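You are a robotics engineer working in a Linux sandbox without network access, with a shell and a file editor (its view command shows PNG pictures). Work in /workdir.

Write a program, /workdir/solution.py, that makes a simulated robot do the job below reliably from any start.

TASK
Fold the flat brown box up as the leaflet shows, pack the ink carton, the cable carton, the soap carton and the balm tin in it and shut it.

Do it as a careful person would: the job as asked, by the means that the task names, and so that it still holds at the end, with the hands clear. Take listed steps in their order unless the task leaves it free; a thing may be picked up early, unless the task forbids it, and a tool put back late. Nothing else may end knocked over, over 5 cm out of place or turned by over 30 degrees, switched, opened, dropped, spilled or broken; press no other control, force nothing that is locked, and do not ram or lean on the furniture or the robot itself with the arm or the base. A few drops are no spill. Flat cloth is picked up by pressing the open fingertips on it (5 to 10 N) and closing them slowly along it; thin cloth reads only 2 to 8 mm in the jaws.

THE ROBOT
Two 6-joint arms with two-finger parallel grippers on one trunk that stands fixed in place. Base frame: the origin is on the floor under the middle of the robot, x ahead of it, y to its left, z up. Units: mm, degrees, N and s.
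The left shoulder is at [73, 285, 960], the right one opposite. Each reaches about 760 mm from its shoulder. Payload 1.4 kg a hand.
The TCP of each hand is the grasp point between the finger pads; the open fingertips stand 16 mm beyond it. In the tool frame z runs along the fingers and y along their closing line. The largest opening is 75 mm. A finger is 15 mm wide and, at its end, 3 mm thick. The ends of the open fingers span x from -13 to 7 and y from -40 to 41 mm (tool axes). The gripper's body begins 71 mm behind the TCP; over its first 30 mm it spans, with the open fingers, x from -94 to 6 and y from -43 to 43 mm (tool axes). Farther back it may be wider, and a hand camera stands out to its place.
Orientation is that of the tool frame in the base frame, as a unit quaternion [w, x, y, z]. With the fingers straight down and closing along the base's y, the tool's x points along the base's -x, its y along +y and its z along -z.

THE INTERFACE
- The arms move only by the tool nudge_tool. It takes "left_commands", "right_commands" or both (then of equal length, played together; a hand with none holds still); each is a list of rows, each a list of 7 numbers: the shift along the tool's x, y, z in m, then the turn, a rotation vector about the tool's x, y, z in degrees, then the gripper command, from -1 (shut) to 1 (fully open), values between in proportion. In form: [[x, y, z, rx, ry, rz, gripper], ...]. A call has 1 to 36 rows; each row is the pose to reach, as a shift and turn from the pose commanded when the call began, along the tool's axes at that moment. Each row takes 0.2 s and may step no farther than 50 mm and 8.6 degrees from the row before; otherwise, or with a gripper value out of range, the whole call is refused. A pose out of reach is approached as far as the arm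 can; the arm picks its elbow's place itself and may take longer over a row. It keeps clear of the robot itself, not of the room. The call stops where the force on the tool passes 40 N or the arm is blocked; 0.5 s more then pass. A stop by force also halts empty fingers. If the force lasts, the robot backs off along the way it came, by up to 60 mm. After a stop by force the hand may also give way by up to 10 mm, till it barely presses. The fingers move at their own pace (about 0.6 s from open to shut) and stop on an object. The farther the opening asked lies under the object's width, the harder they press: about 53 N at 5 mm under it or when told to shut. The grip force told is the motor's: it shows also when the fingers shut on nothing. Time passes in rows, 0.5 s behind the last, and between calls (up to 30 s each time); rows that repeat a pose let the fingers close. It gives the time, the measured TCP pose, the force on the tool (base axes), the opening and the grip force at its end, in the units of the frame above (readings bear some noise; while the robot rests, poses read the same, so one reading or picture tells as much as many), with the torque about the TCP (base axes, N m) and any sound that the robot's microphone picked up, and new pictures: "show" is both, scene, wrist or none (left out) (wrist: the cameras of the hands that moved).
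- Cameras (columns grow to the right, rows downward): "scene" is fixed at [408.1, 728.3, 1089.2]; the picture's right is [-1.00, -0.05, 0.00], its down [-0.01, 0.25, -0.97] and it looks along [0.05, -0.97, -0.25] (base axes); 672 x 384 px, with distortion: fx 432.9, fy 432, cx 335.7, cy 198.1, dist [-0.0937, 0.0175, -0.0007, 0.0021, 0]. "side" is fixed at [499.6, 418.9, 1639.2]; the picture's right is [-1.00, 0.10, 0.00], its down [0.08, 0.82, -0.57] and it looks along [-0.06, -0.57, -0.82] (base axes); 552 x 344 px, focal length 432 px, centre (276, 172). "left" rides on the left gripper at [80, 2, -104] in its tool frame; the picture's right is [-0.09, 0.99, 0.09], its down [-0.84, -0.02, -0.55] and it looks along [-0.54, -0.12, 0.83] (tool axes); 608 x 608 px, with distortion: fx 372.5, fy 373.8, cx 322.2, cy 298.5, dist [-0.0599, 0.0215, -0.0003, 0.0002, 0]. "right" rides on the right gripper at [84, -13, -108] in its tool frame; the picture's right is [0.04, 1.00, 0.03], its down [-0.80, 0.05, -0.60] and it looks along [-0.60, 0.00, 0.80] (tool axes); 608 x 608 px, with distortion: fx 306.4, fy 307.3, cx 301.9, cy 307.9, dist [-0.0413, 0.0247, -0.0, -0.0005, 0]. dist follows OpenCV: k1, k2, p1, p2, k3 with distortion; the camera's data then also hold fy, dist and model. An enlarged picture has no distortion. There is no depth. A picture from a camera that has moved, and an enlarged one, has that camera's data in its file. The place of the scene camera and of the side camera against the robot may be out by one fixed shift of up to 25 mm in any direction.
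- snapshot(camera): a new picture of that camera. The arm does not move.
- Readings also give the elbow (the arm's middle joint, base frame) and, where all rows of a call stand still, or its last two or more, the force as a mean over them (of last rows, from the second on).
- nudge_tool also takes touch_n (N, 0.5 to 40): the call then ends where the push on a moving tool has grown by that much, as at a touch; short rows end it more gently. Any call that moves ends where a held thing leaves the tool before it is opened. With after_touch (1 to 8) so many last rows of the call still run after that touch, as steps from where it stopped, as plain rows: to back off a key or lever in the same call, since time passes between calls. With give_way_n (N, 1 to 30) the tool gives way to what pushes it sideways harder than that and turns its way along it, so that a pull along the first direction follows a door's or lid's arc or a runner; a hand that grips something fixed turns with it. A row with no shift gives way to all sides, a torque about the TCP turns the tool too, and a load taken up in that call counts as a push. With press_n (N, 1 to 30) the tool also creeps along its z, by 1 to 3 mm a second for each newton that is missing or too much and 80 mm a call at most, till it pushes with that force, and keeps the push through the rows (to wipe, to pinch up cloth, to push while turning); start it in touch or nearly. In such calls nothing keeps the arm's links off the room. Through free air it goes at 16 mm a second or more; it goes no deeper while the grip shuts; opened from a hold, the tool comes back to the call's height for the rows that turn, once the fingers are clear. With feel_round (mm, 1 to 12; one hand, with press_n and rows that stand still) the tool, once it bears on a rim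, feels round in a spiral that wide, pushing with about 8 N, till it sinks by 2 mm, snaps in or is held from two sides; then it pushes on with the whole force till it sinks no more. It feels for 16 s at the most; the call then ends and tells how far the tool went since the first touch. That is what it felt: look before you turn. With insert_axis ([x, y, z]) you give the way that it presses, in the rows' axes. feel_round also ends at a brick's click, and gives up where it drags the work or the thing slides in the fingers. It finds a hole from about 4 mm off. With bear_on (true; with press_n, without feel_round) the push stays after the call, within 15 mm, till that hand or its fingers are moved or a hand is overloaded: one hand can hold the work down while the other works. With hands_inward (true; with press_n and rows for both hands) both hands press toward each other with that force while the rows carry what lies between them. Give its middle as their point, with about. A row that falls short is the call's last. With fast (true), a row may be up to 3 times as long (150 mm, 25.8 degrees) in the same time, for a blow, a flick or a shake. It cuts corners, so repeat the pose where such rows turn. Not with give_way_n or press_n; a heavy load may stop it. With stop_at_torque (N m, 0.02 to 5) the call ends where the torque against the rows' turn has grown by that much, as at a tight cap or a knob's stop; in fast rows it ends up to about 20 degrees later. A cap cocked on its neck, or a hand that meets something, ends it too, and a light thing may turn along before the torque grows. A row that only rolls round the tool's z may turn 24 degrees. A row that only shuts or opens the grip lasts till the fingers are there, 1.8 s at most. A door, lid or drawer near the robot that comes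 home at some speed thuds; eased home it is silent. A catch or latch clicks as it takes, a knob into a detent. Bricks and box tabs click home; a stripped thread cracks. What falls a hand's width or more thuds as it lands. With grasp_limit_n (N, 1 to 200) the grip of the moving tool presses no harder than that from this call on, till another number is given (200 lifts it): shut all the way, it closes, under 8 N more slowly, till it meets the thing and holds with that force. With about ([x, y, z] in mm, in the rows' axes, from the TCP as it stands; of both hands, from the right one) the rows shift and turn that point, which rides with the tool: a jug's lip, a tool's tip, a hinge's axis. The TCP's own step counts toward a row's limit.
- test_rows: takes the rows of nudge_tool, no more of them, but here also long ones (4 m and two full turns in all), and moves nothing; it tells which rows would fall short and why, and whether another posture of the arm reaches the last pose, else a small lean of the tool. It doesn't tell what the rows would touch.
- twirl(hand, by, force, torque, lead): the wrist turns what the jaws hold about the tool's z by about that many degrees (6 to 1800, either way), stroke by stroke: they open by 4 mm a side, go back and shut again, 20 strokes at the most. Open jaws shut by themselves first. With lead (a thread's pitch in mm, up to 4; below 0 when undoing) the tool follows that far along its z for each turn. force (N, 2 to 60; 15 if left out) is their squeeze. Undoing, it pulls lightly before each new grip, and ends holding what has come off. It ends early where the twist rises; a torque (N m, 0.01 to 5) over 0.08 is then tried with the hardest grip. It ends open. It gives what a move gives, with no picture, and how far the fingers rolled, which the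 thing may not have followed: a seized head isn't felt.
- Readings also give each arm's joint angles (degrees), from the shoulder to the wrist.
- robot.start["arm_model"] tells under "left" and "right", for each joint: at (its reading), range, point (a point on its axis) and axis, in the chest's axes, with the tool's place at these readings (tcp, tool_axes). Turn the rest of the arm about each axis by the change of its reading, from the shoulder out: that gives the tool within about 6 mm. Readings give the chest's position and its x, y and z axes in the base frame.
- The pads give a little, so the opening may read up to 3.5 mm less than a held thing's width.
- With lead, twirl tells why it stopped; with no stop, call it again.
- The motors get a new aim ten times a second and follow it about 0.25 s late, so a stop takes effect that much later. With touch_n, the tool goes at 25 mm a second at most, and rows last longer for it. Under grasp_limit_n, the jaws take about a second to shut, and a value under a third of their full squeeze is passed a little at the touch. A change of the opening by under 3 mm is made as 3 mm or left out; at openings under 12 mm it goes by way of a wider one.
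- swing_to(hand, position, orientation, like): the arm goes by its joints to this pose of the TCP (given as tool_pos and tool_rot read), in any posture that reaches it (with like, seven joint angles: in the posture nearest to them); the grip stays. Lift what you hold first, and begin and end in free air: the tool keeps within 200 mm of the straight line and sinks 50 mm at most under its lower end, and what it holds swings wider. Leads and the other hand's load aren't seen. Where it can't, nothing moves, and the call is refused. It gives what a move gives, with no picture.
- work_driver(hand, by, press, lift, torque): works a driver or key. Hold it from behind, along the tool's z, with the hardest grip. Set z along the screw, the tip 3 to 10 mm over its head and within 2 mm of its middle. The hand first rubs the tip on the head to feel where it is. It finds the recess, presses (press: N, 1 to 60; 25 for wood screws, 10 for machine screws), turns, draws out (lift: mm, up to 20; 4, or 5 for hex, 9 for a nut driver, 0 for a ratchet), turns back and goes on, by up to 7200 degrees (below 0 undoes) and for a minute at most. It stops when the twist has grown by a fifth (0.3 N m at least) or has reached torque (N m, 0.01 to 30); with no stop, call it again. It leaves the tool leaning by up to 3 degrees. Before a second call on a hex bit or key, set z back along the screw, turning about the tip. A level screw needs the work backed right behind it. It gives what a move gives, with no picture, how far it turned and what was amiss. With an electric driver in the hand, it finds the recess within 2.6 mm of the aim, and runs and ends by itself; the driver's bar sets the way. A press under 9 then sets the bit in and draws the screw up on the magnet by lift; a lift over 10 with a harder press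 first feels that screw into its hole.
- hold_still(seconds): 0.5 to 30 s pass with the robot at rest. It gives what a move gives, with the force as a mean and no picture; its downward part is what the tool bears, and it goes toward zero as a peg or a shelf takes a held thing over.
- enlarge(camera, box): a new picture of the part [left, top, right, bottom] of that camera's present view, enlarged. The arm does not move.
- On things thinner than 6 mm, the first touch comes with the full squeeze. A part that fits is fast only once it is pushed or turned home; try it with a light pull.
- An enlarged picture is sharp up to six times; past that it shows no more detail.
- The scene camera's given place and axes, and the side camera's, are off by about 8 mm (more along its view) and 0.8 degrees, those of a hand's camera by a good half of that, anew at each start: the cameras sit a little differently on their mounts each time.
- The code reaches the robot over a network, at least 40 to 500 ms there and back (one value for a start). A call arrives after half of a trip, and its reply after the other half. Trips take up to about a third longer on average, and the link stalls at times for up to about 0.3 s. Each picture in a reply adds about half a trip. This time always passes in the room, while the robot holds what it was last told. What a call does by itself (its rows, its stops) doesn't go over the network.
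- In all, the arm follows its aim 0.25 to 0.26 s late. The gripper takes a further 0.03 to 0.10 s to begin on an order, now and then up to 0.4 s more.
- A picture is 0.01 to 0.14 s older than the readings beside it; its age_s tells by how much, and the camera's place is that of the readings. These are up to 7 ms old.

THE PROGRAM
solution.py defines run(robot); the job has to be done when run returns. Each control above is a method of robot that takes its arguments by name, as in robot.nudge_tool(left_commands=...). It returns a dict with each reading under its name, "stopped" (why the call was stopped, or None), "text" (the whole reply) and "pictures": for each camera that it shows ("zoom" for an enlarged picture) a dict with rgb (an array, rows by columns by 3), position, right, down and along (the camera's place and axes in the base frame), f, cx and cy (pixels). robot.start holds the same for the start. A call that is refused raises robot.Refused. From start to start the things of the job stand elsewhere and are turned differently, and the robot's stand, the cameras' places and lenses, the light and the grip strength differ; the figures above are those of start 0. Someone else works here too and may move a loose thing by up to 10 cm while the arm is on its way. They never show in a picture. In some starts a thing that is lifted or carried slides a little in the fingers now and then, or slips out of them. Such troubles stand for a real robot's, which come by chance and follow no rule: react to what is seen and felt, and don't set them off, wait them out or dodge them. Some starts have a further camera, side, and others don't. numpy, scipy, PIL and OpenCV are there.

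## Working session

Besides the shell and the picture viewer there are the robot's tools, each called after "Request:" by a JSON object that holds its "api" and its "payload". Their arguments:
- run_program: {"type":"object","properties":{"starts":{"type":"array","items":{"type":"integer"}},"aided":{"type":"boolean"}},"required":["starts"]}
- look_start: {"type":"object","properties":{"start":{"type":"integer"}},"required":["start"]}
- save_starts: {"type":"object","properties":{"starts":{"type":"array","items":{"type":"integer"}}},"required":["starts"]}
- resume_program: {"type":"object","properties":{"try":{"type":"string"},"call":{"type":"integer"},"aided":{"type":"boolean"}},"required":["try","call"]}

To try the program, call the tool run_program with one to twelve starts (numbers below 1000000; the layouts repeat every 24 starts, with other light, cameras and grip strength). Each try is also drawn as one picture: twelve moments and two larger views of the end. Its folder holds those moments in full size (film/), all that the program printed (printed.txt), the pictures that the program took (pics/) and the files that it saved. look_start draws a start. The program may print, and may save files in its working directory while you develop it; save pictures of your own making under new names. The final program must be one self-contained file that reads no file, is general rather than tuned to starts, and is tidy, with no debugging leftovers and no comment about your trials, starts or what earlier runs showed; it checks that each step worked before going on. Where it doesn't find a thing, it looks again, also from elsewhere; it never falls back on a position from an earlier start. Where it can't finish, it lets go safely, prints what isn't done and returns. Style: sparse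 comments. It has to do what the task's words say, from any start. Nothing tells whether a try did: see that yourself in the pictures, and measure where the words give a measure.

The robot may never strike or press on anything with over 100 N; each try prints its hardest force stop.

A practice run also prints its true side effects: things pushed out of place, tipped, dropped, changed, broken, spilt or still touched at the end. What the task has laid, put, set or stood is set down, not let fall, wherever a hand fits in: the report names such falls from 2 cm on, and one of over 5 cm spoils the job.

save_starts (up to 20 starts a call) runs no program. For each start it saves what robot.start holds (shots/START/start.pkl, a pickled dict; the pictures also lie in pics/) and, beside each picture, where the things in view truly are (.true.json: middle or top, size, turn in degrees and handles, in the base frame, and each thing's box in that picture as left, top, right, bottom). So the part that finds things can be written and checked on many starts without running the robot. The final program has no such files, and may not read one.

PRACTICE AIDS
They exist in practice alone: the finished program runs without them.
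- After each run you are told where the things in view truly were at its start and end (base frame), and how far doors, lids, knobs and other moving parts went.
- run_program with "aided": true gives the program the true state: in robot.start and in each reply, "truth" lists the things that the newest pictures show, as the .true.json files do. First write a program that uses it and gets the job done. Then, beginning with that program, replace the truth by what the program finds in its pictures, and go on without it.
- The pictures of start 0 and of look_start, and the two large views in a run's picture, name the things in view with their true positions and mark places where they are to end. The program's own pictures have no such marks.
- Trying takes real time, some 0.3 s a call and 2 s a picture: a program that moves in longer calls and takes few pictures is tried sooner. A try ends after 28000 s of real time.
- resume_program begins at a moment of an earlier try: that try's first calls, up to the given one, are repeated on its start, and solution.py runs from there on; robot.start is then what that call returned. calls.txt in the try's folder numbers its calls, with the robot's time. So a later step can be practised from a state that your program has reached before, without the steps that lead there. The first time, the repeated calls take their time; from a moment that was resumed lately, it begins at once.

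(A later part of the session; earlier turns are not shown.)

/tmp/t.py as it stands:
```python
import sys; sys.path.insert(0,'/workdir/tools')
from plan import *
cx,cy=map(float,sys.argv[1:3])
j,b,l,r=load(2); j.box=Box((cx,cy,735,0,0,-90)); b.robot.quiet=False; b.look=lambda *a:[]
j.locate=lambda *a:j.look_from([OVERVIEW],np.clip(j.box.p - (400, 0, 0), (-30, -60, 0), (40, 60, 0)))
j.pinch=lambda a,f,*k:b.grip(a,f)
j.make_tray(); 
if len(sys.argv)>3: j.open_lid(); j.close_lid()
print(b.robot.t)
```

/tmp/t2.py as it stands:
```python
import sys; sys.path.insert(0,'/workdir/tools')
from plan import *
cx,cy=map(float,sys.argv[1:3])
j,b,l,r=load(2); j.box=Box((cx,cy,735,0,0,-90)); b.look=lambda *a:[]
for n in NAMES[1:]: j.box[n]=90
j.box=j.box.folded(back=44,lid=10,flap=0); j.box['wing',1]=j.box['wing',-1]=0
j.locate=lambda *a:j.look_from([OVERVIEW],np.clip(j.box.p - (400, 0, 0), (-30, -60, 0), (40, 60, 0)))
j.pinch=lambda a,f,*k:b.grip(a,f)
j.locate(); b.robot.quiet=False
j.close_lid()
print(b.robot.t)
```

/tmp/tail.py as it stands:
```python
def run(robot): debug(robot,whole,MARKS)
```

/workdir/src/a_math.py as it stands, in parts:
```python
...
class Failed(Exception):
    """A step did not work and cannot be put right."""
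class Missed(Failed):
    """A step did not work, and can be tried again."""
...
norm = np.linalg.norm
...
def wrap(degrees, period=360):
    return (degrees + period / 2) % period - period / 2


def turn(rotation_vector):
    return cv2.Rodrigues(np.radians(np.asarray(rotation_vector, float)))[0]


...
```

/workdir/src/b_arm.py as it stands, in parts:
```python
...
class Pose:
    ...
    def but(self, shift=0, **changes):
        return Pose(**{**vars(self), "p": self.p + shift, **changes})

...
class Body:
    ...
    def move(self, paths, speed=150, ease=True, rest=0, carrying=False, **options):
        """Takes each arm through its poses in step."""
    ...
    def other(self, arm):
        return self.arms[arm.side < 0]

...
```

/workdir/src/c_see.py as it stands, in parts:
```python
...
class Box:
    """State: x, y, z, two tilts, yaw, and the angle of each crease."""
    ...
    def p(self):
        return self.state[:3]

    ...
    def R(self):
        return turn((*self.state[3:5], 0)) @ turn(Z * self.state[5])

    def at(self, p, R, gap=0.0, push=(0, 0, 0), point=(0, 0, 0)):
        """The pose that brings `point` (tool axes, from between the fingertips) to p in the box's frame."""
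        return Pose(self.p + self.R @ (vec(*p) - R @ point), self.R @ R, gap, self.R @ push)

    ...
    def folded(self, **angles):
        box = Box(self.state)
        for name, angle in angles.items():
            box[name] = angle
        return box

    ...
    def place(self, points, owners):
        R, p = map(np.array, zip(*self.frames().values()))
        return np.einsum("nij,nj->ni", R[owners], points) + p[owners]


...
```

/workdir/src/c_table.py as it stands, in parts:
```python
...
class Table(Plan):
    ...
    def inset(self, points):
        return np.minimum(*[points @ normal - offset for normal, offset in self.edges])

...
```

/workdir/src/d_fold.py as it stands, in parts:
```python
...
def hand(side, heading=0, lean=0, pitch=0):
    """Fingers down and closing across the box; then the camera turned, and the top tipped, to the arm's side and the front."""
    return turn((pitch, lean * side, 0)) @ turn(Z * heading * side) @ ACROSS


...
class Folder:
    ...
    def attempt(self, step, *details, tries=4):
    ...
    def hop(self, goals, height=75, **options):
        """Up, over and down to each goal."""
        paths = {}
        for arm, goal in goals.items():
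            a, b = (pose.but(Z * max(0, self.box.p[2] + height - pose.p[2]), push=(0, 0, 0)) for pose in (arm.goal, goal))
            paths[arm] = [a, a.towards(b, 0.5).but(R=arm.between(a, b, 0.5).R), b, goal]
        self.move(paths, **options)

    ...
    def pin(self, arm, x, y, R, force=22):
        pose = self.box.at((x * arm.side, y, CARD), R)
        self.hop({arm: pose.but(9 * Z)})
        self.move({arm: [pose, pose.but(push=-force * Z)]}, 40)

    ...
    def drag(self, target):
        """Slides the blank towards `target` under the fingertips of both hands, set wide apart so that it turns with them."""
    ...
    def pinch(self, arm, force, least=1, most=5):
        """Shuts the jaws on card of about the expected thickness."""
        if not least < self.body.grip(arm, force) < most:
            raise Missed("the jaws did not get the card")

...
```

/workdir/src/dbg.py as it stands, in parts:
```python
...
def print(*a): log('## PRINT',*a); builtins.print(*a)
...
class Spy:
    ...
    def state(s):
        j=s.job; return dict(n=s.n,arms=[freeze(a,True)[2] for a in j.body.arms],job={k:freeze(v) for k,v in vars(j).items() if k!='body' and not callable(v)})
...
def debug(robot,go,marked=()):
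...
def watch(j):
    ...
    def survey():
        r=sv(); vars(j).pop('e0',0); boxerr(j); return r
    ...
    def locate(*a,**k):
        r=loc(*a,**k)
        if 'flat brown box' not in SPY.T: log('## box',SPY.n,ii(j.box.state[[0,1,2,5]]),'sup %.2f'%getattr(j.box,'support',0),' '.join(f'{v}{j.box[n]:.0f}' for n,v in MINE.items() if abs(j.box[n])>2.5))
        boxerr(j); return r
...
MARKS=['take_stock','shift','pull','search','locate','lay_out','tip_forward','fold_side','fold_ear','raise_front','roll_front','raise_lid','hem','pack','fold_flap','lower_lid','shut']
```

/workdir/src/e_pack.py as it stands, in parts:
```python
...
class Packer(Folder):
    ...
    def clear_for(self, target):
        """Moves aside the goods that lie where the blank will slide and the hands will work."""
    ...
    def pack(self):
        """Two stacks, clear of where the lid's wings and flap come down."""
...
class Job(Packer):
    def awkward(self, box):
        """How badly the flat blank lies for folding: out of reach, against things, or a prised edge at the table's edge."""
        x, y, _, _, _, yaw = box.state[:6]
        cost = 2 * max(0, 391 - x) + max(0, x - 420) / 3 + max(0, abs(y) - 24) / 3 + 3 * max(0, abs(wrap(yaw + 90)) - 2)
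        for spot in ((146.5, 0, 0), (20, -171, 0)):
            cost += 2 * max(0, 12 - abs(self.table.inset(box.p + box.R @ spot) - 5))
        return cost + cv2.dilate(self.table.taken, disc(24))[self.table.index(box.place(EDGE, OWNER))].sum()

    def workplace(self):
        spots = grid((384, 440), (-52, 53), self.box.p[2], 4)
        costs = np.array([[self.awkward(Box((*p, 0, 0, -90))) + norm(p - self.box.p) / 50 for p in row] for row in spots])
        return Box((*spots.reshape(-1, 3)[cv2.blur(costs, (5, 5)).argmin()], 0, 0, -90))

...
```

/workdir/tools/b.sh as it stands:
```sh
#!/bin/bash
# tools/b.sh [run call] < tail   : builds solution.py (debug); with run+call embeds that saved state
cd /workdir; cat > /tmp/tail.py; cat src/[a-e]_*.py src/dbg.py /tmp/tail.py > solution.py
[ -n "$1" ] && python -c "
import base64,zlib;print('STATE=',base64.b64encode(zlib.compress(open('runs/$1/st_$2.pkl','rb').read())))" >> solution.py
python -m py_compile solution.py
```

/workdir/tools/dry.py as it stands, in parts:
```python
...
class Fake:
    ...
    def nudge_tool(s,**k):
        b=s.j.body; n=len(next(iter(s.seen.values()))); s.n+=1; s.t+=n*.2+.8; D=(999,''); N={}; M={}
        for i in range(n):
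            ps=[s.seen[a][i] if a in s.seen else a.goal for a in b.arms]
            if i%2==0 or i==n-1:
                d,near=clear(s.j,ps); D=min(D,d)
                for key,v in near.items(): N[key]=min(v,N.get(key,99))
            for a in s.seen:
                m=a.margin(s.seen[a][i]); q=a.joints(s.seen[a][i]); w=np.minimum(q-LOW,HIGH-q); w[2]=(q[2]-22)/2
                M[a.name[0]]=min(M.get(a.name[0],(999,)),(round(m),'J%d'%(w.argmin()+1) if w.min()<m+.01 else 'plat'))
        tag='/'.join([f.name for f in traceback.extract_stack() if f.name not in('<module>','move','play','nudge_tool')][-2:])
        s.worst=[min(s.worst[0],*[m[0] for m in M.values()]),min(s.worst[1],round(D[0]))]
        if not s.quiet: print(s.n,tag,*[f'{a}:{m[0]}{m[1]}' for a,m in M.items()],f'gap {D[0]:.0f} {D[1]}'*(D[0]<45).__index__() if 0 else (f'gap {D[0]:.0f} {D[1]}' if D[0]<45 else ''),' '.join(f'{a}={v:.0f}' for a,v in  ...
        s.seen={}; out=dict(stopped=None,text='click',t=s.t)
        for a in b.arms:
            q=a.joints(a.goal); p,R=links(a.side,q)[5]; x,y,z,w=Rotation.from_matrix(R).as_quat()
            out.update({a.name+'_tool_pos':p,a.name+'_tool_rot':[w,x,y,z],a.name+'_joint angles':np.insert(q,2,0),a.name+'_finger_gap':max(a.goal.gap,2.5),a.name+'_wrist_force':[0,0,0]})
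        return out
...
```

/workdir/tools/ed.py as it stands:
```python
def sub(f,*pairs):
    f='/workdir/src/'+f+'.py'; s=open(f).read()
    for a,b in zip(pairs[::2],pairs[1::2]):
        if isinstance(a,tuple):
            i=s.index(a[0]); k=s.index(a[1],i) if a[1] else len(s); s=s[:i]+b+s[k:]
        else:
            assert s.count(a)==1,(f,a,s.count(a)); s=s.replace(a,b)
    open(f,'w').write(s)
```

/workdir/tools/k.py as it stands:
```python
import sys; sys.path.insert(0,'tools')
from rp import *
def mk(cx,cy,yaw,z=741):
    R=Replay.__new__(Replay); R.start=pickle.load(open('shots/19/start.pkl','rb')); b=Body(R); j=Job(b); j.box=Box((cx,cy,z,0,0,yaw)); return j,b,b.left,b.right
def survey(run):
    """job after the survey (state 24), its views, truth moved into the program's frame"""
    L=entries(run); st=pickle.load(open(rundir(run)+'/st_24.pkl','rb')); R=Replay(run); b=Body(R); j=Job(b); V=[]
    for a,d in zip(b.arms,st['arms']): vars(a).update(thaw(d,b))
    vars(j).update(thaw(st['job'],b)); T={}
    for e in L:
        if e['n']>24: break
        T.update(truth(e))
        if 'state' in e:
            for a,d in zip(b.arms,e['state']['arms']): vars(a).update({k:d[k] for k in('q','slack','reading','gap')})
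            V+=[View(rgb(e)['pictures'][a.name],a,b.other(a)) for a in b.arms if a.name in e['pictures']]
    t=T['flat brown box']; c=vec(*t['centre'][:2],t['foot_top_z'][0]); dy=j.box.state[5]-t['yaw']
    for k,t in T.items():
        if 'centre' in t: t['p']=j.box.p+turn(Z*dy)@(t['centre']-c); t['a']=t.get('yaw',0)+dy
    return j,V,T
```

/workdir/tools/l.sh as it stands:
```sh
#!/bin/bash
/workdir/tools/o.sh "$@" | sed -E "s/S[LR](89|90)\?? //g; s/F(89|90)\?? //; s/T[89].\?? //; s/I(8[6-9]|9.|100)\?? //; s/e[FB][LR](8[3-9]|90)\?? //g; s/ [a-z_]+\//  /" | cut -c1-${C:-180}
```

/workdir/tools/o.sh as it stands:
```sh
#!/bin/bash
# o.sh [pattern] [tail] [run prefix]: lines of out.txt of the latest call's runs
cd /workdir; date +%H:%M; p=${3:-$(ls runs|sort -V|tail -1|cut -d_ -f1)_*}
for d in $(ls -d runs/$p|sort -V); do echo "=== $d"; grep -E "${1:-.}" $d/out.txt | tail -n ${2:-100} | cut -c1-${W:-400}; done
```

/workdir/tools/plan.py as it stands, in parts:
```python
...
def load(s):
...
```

```bash
cd /workdir && python - <<'E'
import sys; sys.path.insert(0,'tools')
from ed import sub
sub('b_arm','        self.robot = robot\n','        self.robot, self.clicks = robot, 0\n',
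'        self.reply = reply\n','        self.reply = reply\n        self.clicks += reply["text"].count("click")\n')
sub('d_fold',
('    def roll_front(','    @staticmethod\n    def handle'),
'''    def on_front(self, arm, y, z, pitch, gap, forward=0, down=0):
        """Jaws across the front wall, with the outer fingertip at y and z."""
        s = arm.side
        return self.box.at((54 * s, y, z), turn(X * pitch) @ hand(s, 90, 20), gap, (0, forward, -down), (4, s * gap / 2, 0))

    def roll_front(self, arm):
        """The outer finger stands the wall up, and the inner one rolls its other half down over the ears."""
        pose, wide = functools.partial(self.on_front, arm), 14 * (self.box["top"] + self.box["inner"] > 90)
        if self.box["front"] < 80:
            self.hop({arm: pose(-163, 55, 22, 50 + wide)}, 115)
            self.pin(self.other(arm), 45, 33, hand(-arm.side, 70, 22), 26)
            self.move({arm: [pose(-109, 48, 38, 50 + wide, 2.5, 1), pose(-78, 40, 42, 50 + wide, 3.5, 3),
                             pose(-69, 40, 35, 46 + wide, 3.5, 5), pose(-68, 40, 15, 43, 3, 6), pose(-68, 40, 0, 41, 3, 6),
                             pose(-70, 34, -7, 39, 2, 5), pose(-75, 27, -15, 35, 0, 2)]}, 60)
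            self.move({arm: pose(-75, 27, -15, 16)}, 10, rest=3, grasp_limit_n=45)
        else:
            self.hop({arm: pose(-83, 22, 0, 40)})
        self.move({arm: pose(-68, 22, 0, 14)}, 40)
        self.box = self.box.folded(front=90, top=90, inner=90)
        self.lock_front(arm)

    def lock_front(self, arm):
        """Squeezes the wall while the other hand presses on it, so that the tabs drop into their slots."""
        pose, presser = functools.partial(self.on_front, arm), self.other(arm)
        top = self.box.at((45 * presser.side, -58, 54), hand(presser.side, 0, 22))
        self.hop({presser: top.but(12 * Z)})
        for force in (22, 28, 34):
            self.move({presser: [top, top.but(push=-force * Z)]}, 40)
            self.move({arm: pose(-63, 21, 0, 0)}, ease=False, rest=6, grasp_limit_n=50)
            self.move({arm: pose(-70, 22, 0, 15)}, rest=2)
            if self.body.clicks:
                break
        self.move({presser: top.but(push=-32 * Z)}, 40)
        self.move({arm: [pose(-83, 22, 0, 40), pose(-83, 75, 0, 40)]}, grasp_limit_n=200)
        self.move({presser: [top, top.but(25 * Z)]}, 60)
        if not self.body.clicks:
            raise Missed("the front wall's tabs did not click home")

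    def straighten(self, arm, place):
        """Slides the tray back to `place` by a side, if it has strayed."""
        def pose(gap, z=32):
            return self.box.at((96.5 * arm.side, 0, z), hand(arm.side, pitch=15), gap)

        if norm(self.box.p - place.p) > 20 or abs(wrap(self.box.state[5] - place.state[5])) > 6:
            self.hop({arm: pose(50)})
            self.pinch(arm, 40)
            self.box.state[[0, 1, 5]] = place.state[[0, 1, 5]]
            self.move({arm: pose(0)}, 60)
            self.move({arm: [pose(30), pose(30, 75)]}, 80, grasp_limit_n=200)
            self.locate()

''')
sub('e_pack',
('        cost = 2 * max(0, 391','        return cost + cv2'),
'''        cost = 2 * max(0, 391 - x) + max(0, x - 408) / 2 + max(0, abs(y) - 24) / 3 + 3 * max(0, abs(wrap(yaw + 90)) - 2)
        cost += 2 * max(0, 12 - abs(self.table.inset(box.p + 146.5 * box.R[:, 0]) - 5))
''',
'''        for end, arm in itertools.product((-1, 1), (left, right)):
            self.attempt(self.fold_ear, arm, end)
        for step in (self.tip_forward, self.raise_front, self.roll_front):
            self.attempt(step, right)
''','''        ears = [(self.fold_ear, arm, end) for end in (-1, 1) for arm in (left, right)]
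        for step in ears + [(self.tip_forward, right), (self.raise_front, right), (self.roll_front, right)]:
            self.attempt(self.straighten, right, self.place)
            self.attempt(*step)
        self.locate()
''',
('        target = self.workplace()','        raise Failed("the flat box could not'),
'''        self.place = self.workplace()
        for count in range(14):
            self.clear_for(self.place)
            if self.awkward(self.box) < self.awkward(self.place) + 3 + count and norm(self.box.p - self.place.p) < 12:
                return self.survey()
            self.drag(self.place)
''')
E
sed -i "s/text='click'/text='heard click'/" tools/dry.py
tools/b.sh < tools/full.txt; python /tmp/t.py 400 0 | grep -E 'roll|lock'|cut -c1-120; grep -E '^## .*(raise_front|tip_for)' runs/058_start[358]/out.txt | cut -c1-90; python - <<'E'
import sys; sys.path.insert(0,'tools')
from plan import *
for s in (0,2,3,5,8,10):
    j,b,l,r=load(s); print(s,j.workplace().p,j.table.edges[0][1],j.table.edges[1][1])
E
```

```text
runs/058_start3/out.txt:## 261 590s tip_forward(right) | 413,-7,740,-99,0 SL86 SR87 eFL85 
runs/058_start3/out.txt:## 271 624s raise_front(right) | 413,-6,740,-99,0 SL88 SR89 eFL86 
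runs/058_start5/out.txt:## 215 531s tip_forward(right) | 414,-9,746,-102,0 SL87 SR84 eFL87
runs/058_start5/out.txt:## 225 566s raise_front(right) | 414,-8,746,-102,0 SL88 SR89 eFL88
runs/058_start8/out.txt:## 208 500s tip_forward(right) | 411,-17,738,-101,0 SL87 SR87 eFL8
runs/058_start8/out.txt:## 218 535s raise_front(right) | 410,-15,738,-101,0 SL88 SR88 eFL8
0 [400.  -16.  739.3] 284.4391646706724 -365.99626104975675
2 [400.  -16.  745.8] 263.1832432148729 -356.2324948064411
3 [400.   20.  737.9] 240.46018613130525 -186.1513531213676
5 [400.  -16.  744.4] 208.11304203364364 -343.063591483528
8 [400.  -28.  737.6] 166.60501602717727 -341.85234694785544
10 [400.   16.  736.5] 263.6492766147533 -210.2030910729974Traceback (most recent call last):
  File "/tmp/t.py", line 7, in <module>
    j.make_tray();
    ~~~~~~~~~~~^^
  File "<string>", line 1620, in make_tray
AttributeError: 'Job' object has no attribute 'place'. Did you mean: 'pack'?
```

```bash
cd /workdir && sed -i 's/^j.make_tray();/j.place=Box(j.box.state); j.make_tray();/' /tmp/t.py && python /tmp/t.py 400 0 | grep -E 'roll|lock'|cut -c1-120; cp /tmp/t.py /tmp/t2.py tools/
tools/b.sh 058_start3 271 <<'E'
def go(j,b,l,r):
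    watch(j); j.place=Box((400,20,j.box.p[2],0,0,-90)); j.straighten(r,j.place); j.attempt(j.roll_front,r); j.locate(); j.attempt(j.open_lid); j.pack(); j.attempt(j.close_lid)
def run(robot): debug(robot,go,MARKS)
E
```

```text
98 roll_front/hop r:24plat  
100 roll_front/pin l:32J3  
101 attempt/roll_front r:26plat gap 4 body-body Rf:I=0 Rf:F=6 Rf:T=0 Rf:eFR=3
102 attempt/roll_front r:38J3 gap 6 body-body Rf:I=0 Rf:eFR=4
103 attempt/roll_front r:41J3 gap 17 j5-j5 Rf:I=0 Rf:eFR=3 Rb:I=4
104 lock_front/hop l:30J3 gap 3 body-j5 Rf:F=0 Rf:T=1 Rf:I=4 Rf:eFR=3
105 roll_front/lock_front l:43J3 gap 26 body-body Lf:F=4 Lf:T=0 Lf:I=2 Rf:F=0 Rf:T=1 Rf:I=4 Rf:eFR=3 Lf:eFL=7
106 roll_front/lock_front r:47J3 gap 26 body-body Lf:F=4 Lf:T=0 Lf:I=2 Lf:eFL=7 Rf:F=0 Rf:T=0 Rf:I=0 Rf:eFR=0
107 roll_front/lock_front r:46J3 gap 26 body-body Lf:F=4 Lf:T=0 Lf:I=2 Lf:eFL=7 Rf:F=0 Rf:T=0 Rf:I=0 Rf:eFR=1
108 roll_front/lock_front l:43J3 gap 26 body-body Lf:F=4 Lf:T=0 Lf:I=2 Lf:eFL=7 Rf:F=2 Rf:T=3 Rf:I=3 Rf:eFR=5
109 roll_front/lock_front r:45J3 gap 26 body-fB Lf:F=4 Lf:T=0 Lf:I=2 Lf:eFL=7
110 roll_front/lock_front l:43J3 gap 20 body-fB Lf:F=4 Lf:T=0 Lf:I=2 Lf:eFL=7
```

Request:
{"api": "resume_program", "payload": {"try": "058_start3", "call": 271, "aided": true}}

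```text
start 3: the program ran to its end; ended at 1032 s after 171 calls; force stops 0; side effects: none; picture: runs/059_start3/film.png
truly, at the start (base frame, mm): flat brown box middle [428.0, 166.0, 740.0], turned -70.0 degrees; ink carton middle [312.0, 352.0, 747.0], turned 75.0 degrees; flat brown box inside top [429.0, 167.0, 741.0], turned -70.0 degrees; cable carton middle [536.0, 362.0, 749.0], turned -78.0 degrees; soap carton middle [400.0, -81.0, 747.0], turned -45.0 degrees; balm tin middle [511.0, -34.0, 747.0], turned -42.0 degrees; flat brown box left front ear middle [300.0, 249.0, 740.0], turned to -0.0 degrees (shut 90.0, open 0.0); flat brown box left side middle [386.0, 281.0, 740.0], turned to -0.0 degrees (shut 90.0, open 0.0); flat brown box front wall middle [342.0, 135.0, 740.0], turned to -0.0 degrees (shut 90.0, open 0.0); flat brown box wall top middle [315.0, 125.0, 740.0], turned to 0.0 degrees (shut 90.0, open 0.0); flat brown box inner wall middle [289.0, 116.0, 740.0], turned to 0.0 degrees (shut 90.0, open 0.0); flat brown box left back ear middle [472.0, 312.0, 740.0], turned to 0.0 degrees (shut 90.0, open 0.0); flat brown box back wall middle [514.0, 197.0, 740.0], turned to -0.0 degrees (shut 90.0, open 0.0); flat brown box right front ear middle [382.0, 20.0, 740.0], turned to -0.0 degrees (shut 90.0, open 0.0); flat brown box right side middle [469.0, 52.0, 740.0], turned to 0.0 degrees (shut 90.0, open 0.0); flat brown box left lid wing middle [561.0, 332.0, 740.0], turned to -0.0 degrees (shut 90.0, open 0.0)
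truly, at the end (base frame, mm): flat brown box middle [361.0, 21.0, 740.0], turned -87.0 degrees; ink carton middle [368.0, -17.0, 750.0], turned 93.0 degrees; flat brown box inside top [363.0, 21.0, 741.0], turned -87.0 degrees; cable carton middle [366.0, 61.0, 750.0], turned -87.0 degrees; soap carton middle [371.0, -15.0, 768.0], turned 91.0 degrees; balm tin middle [370.0, 61.0, 768.0], turned -28.0 degrees; flat brown box left lid wing middle [361.0, 110.0, 773.0], turned to 97.4 degrees (shut 90.0, open 0.0); flat brown box left side middle [357.0, 117.0, 765.0], turned to 89.3 degrees (shut 90.0, open 0.0); flat brown box right lid wing middle [369.0, -71.0, 773.0], turned to 91.8 degrees (shut 90.0, open 0.0); flat brown box right side middle [366.0, -76.0, 765.0], turned to 89.3 degrees (shut 90.0, open 0.0); flat brown box right front ear middle [301.0, -50.0, 765.0], turned to 89.6 degrees (shut 90.0, open 0.0); flat brown box left front ear middle [295.0, 85.0, 765.0], turned to 89.6 degrees (shut 90.0, open 0.0); flat brown box wall top middle [298.0, 18.0, 790.0], turned to 88.9 degrees (shut 90.0, open 0.0); flat brown box left back ear middle [422.0, 92.0, 765.0], turned to 89.4 degrees (shut 90.0, open 0.0); flat brown box right back ear middle [428.0, -45.0, 765.0], turned to 89.4 degrees (shut 90.0, open 0.0); flat brown box lid flap middle [306.0, 18.0, 772.0], turned to 88.2 degrees (shut 90.0, open 0.0)
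truly, parts that move: flat brown box left front ear turns from 90 (shut) to 0 (open) degrees: -0 at the start, -69.8 to 149.1 on the way, 89.6 at the end; flat brown box left side turns from 90 (shut) to 0 (open) degrees: -0 at the start, -0 to 158.3 on the way, 89.3 at the end; flat brown box front wall turns from 90 (shut) to 0 (open) degrees: -0 at the start, -0 to 90.5 on the way, 89.4 at the end; flat brown box wall top turns from 90 (shut) to 0 (open) degrees: 0 at the start, 0 to 98.3 on the way, 88.9 at the end; flat brown box inner wall turns from 90 (shut) to 0 (open) degrees: 0 at the start, 0 to 109.9 on the way, 90.3 at the end; flat brown box left back ear turns from 90 (shut) to 0 (open) degrees: 0 at the start, -69.8 to 148 on the way, 89.4 at the end; flat brown box back wall turns from 90 (shut) to 0 (open) degrees: -0 at the start, -0.9 to 90.5 on the way, 87.4 at the end; flat brown box right front ear turns from 90 (shut) to 0 (open) degrees: -0 at the start, -71.3 to 150.3 on the way, 89.6 at the end
```

```bash
cd /workdir && C=130 tools/l.sh '^[0-9]+ .*(straighten|_front|shut)|^## (>|EXC|MISS|PRINT|good|.* end )' 50 | sed -E 's/S[LR]8[0-9]\?? //g'
```

```text
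13:49
===  059_start3
272  hop R 97,0,33 d 1,0,1 f 0,0,-2 g51 | 413,-6,740,-99,0 F47 T53 I7
274 straighten R 96,1,32 d 0,1,0 f 0,0,2 g2 | 395,20,741,-90,0 F47 T53 I7
275 straighten R 97,-1,74 d 1,-1,-1 f 0,0,2 g30 | 395,20,740,-90,0 F47 T53 I7
280  hop R 51,-141,65 d 1,0,-1 f 0,0,1 g50 | 395,20,740,-90,0 F47 T53 I7
282  pin L -50,28,-1 d -5,-5,-4 f -1,0,-17 g0 | 395,20,740,-90,0 F47 T53 I7
283  roll_front R 51,-54,25 d 1,3,1 f -1,-1,-6 g35 | 395,20,740,-90,0 I47
284  roll_front R 51,-61,27 d 1,6,1 f 0,-1,1 g18 | 395,20,740,-90,0 eFL92 eFR92 T72 I97
285  roll_front R 50,-59,25 d 0,2,1 f -1,0,-4 g14 | 395,20,740,-90,0 T74 I97
286  hop L -46,-57,63 d -1,1,-3 f 0,0,3 g0 | 396,20,740,-90,0 T74 I97
287  lock_front L -48,-59,51 d -3,-1,-3 f 0,0,-22 g0 | 396,20,740,-90,0 T74 I97
288  lock_front R 50,-61,24 d 0,2,2 f 0,0,-2 g8 | 396,20,741,-90,1 T70 I110
289  lock_front R 50,-60,25 d 0,3,2 f 0,0,-2 g15 | 396,20,740,-90,0 I90
## > 289  lock_front heard: click, click
290  lock_front L -51,-58,45 d -6,0,-9 f -2,1,-24 g0 | 396,20,740,-90,0 I89
291  lock_front R 52,-63,76 d 2,0,0 f 0,0,0 g40 | 396,20,740,-90,0 I89
292  lock_front L -47,-56,78 d -2,2,-1 f 1,-1,-2 g0 | 396,20,740,-90,0 I89
## > 320  carry stopped in row 9 (left hand): the held thing left the tool; the commanded pose is now the measured one
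## good cable carton 428,311,738 err 2,1,0,1 tilt 0  inbox -290,85,7
## good cable carton 348,59,741 err 3,-1,0,1 tilt 0  inbox -40,5,10
## good ink carton 348,-19,741 err 5,-2,0,2 tilt 0  inbox 37,3,10
## good soap carton 349,-18,759 err 5,-2,0,-1 tilt 0  inbox 36,4,28
## good balm tin 350,60,759 err 4,-1,0,0 tilt 0  inbox -40,5,28
429  shut L -138,100,90 d -1,0,0 f 0,0,-1 g0 R 0,-35,101 d 4,0,-3 f 1,1,3 g51 | 358,19,740,-90,0 L59 fl65 wL98 wR92
430  shut L 2,76,41 d -1,1,1 f 1,0,-2 g0 | 358,19,740,-90,0 B90 L59 fl65 wL98 wR92
431  shut L 0,68,39 d -3,-7,-1 f -1,-4,3 g0 R 0,-28,92 d 4,3,-1 f -1,5,-4 g38 | 359,19,740,-89,0 B89 L65 fl105 wR92
432  shut L -1,67,38 d -4,-9,-1 f -1,-5,3 g0 R 0,-24,93 d 4,7,0 f -1,5,-3 g38 | 358,20,740,-88,0 B89 L64 fl116 wR92
433  shut R 1,-30,83 d 5,4,1 f -2,7,-6 g38 | 358,20,740,-88,0 B90 L70 fl114 wR92
434  shut R 2,-36,69 d 6,1,-3 f -2,6,-5 g38 | 356,19,740,-87,0 B89 L78 fl111
435  shut L 3,76,41 d 0,1,2 f 1,-1,-2 g0 R -4,-38,75 d 1,6,-2 f 0,-1,-1 g51 | 361,21,740,-87,0 B86 L81 fl93
436  shut R -3,-42,57 d 2,4,-1 f 0,-1,-1 g51 | 361,21,740,-87,0 B90 L90 fl90
437  shut L 2,94,39 d -2,-1,0 f 1,0,0 g0 R -2,-42,57 d 2,4,-2 f 0,-1,-1 g51 | 361,21,740,-87,0 B90 L91 fl89
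438  shut R -4,-45,79 d 1,1,1 f -1,0,-3 g51 | 361,21,740,-87,0 B87 L91 fl88
## 442 1032s end | 361,21,740,-87,0 B87? L91? fl88 wL97 wR92
```

```bash
cd /workdir && python - <<'E'
import sys; sys.path.insert(0,'tools')
from ed import sub
sub('d_fold','(5.5, 6.5, 7.5, 8.5)','(5.4, 6, 6.7, 7.5, 8.5)')
E
tools/b.sh < tools/full.txt
```

```text
(no output)
```

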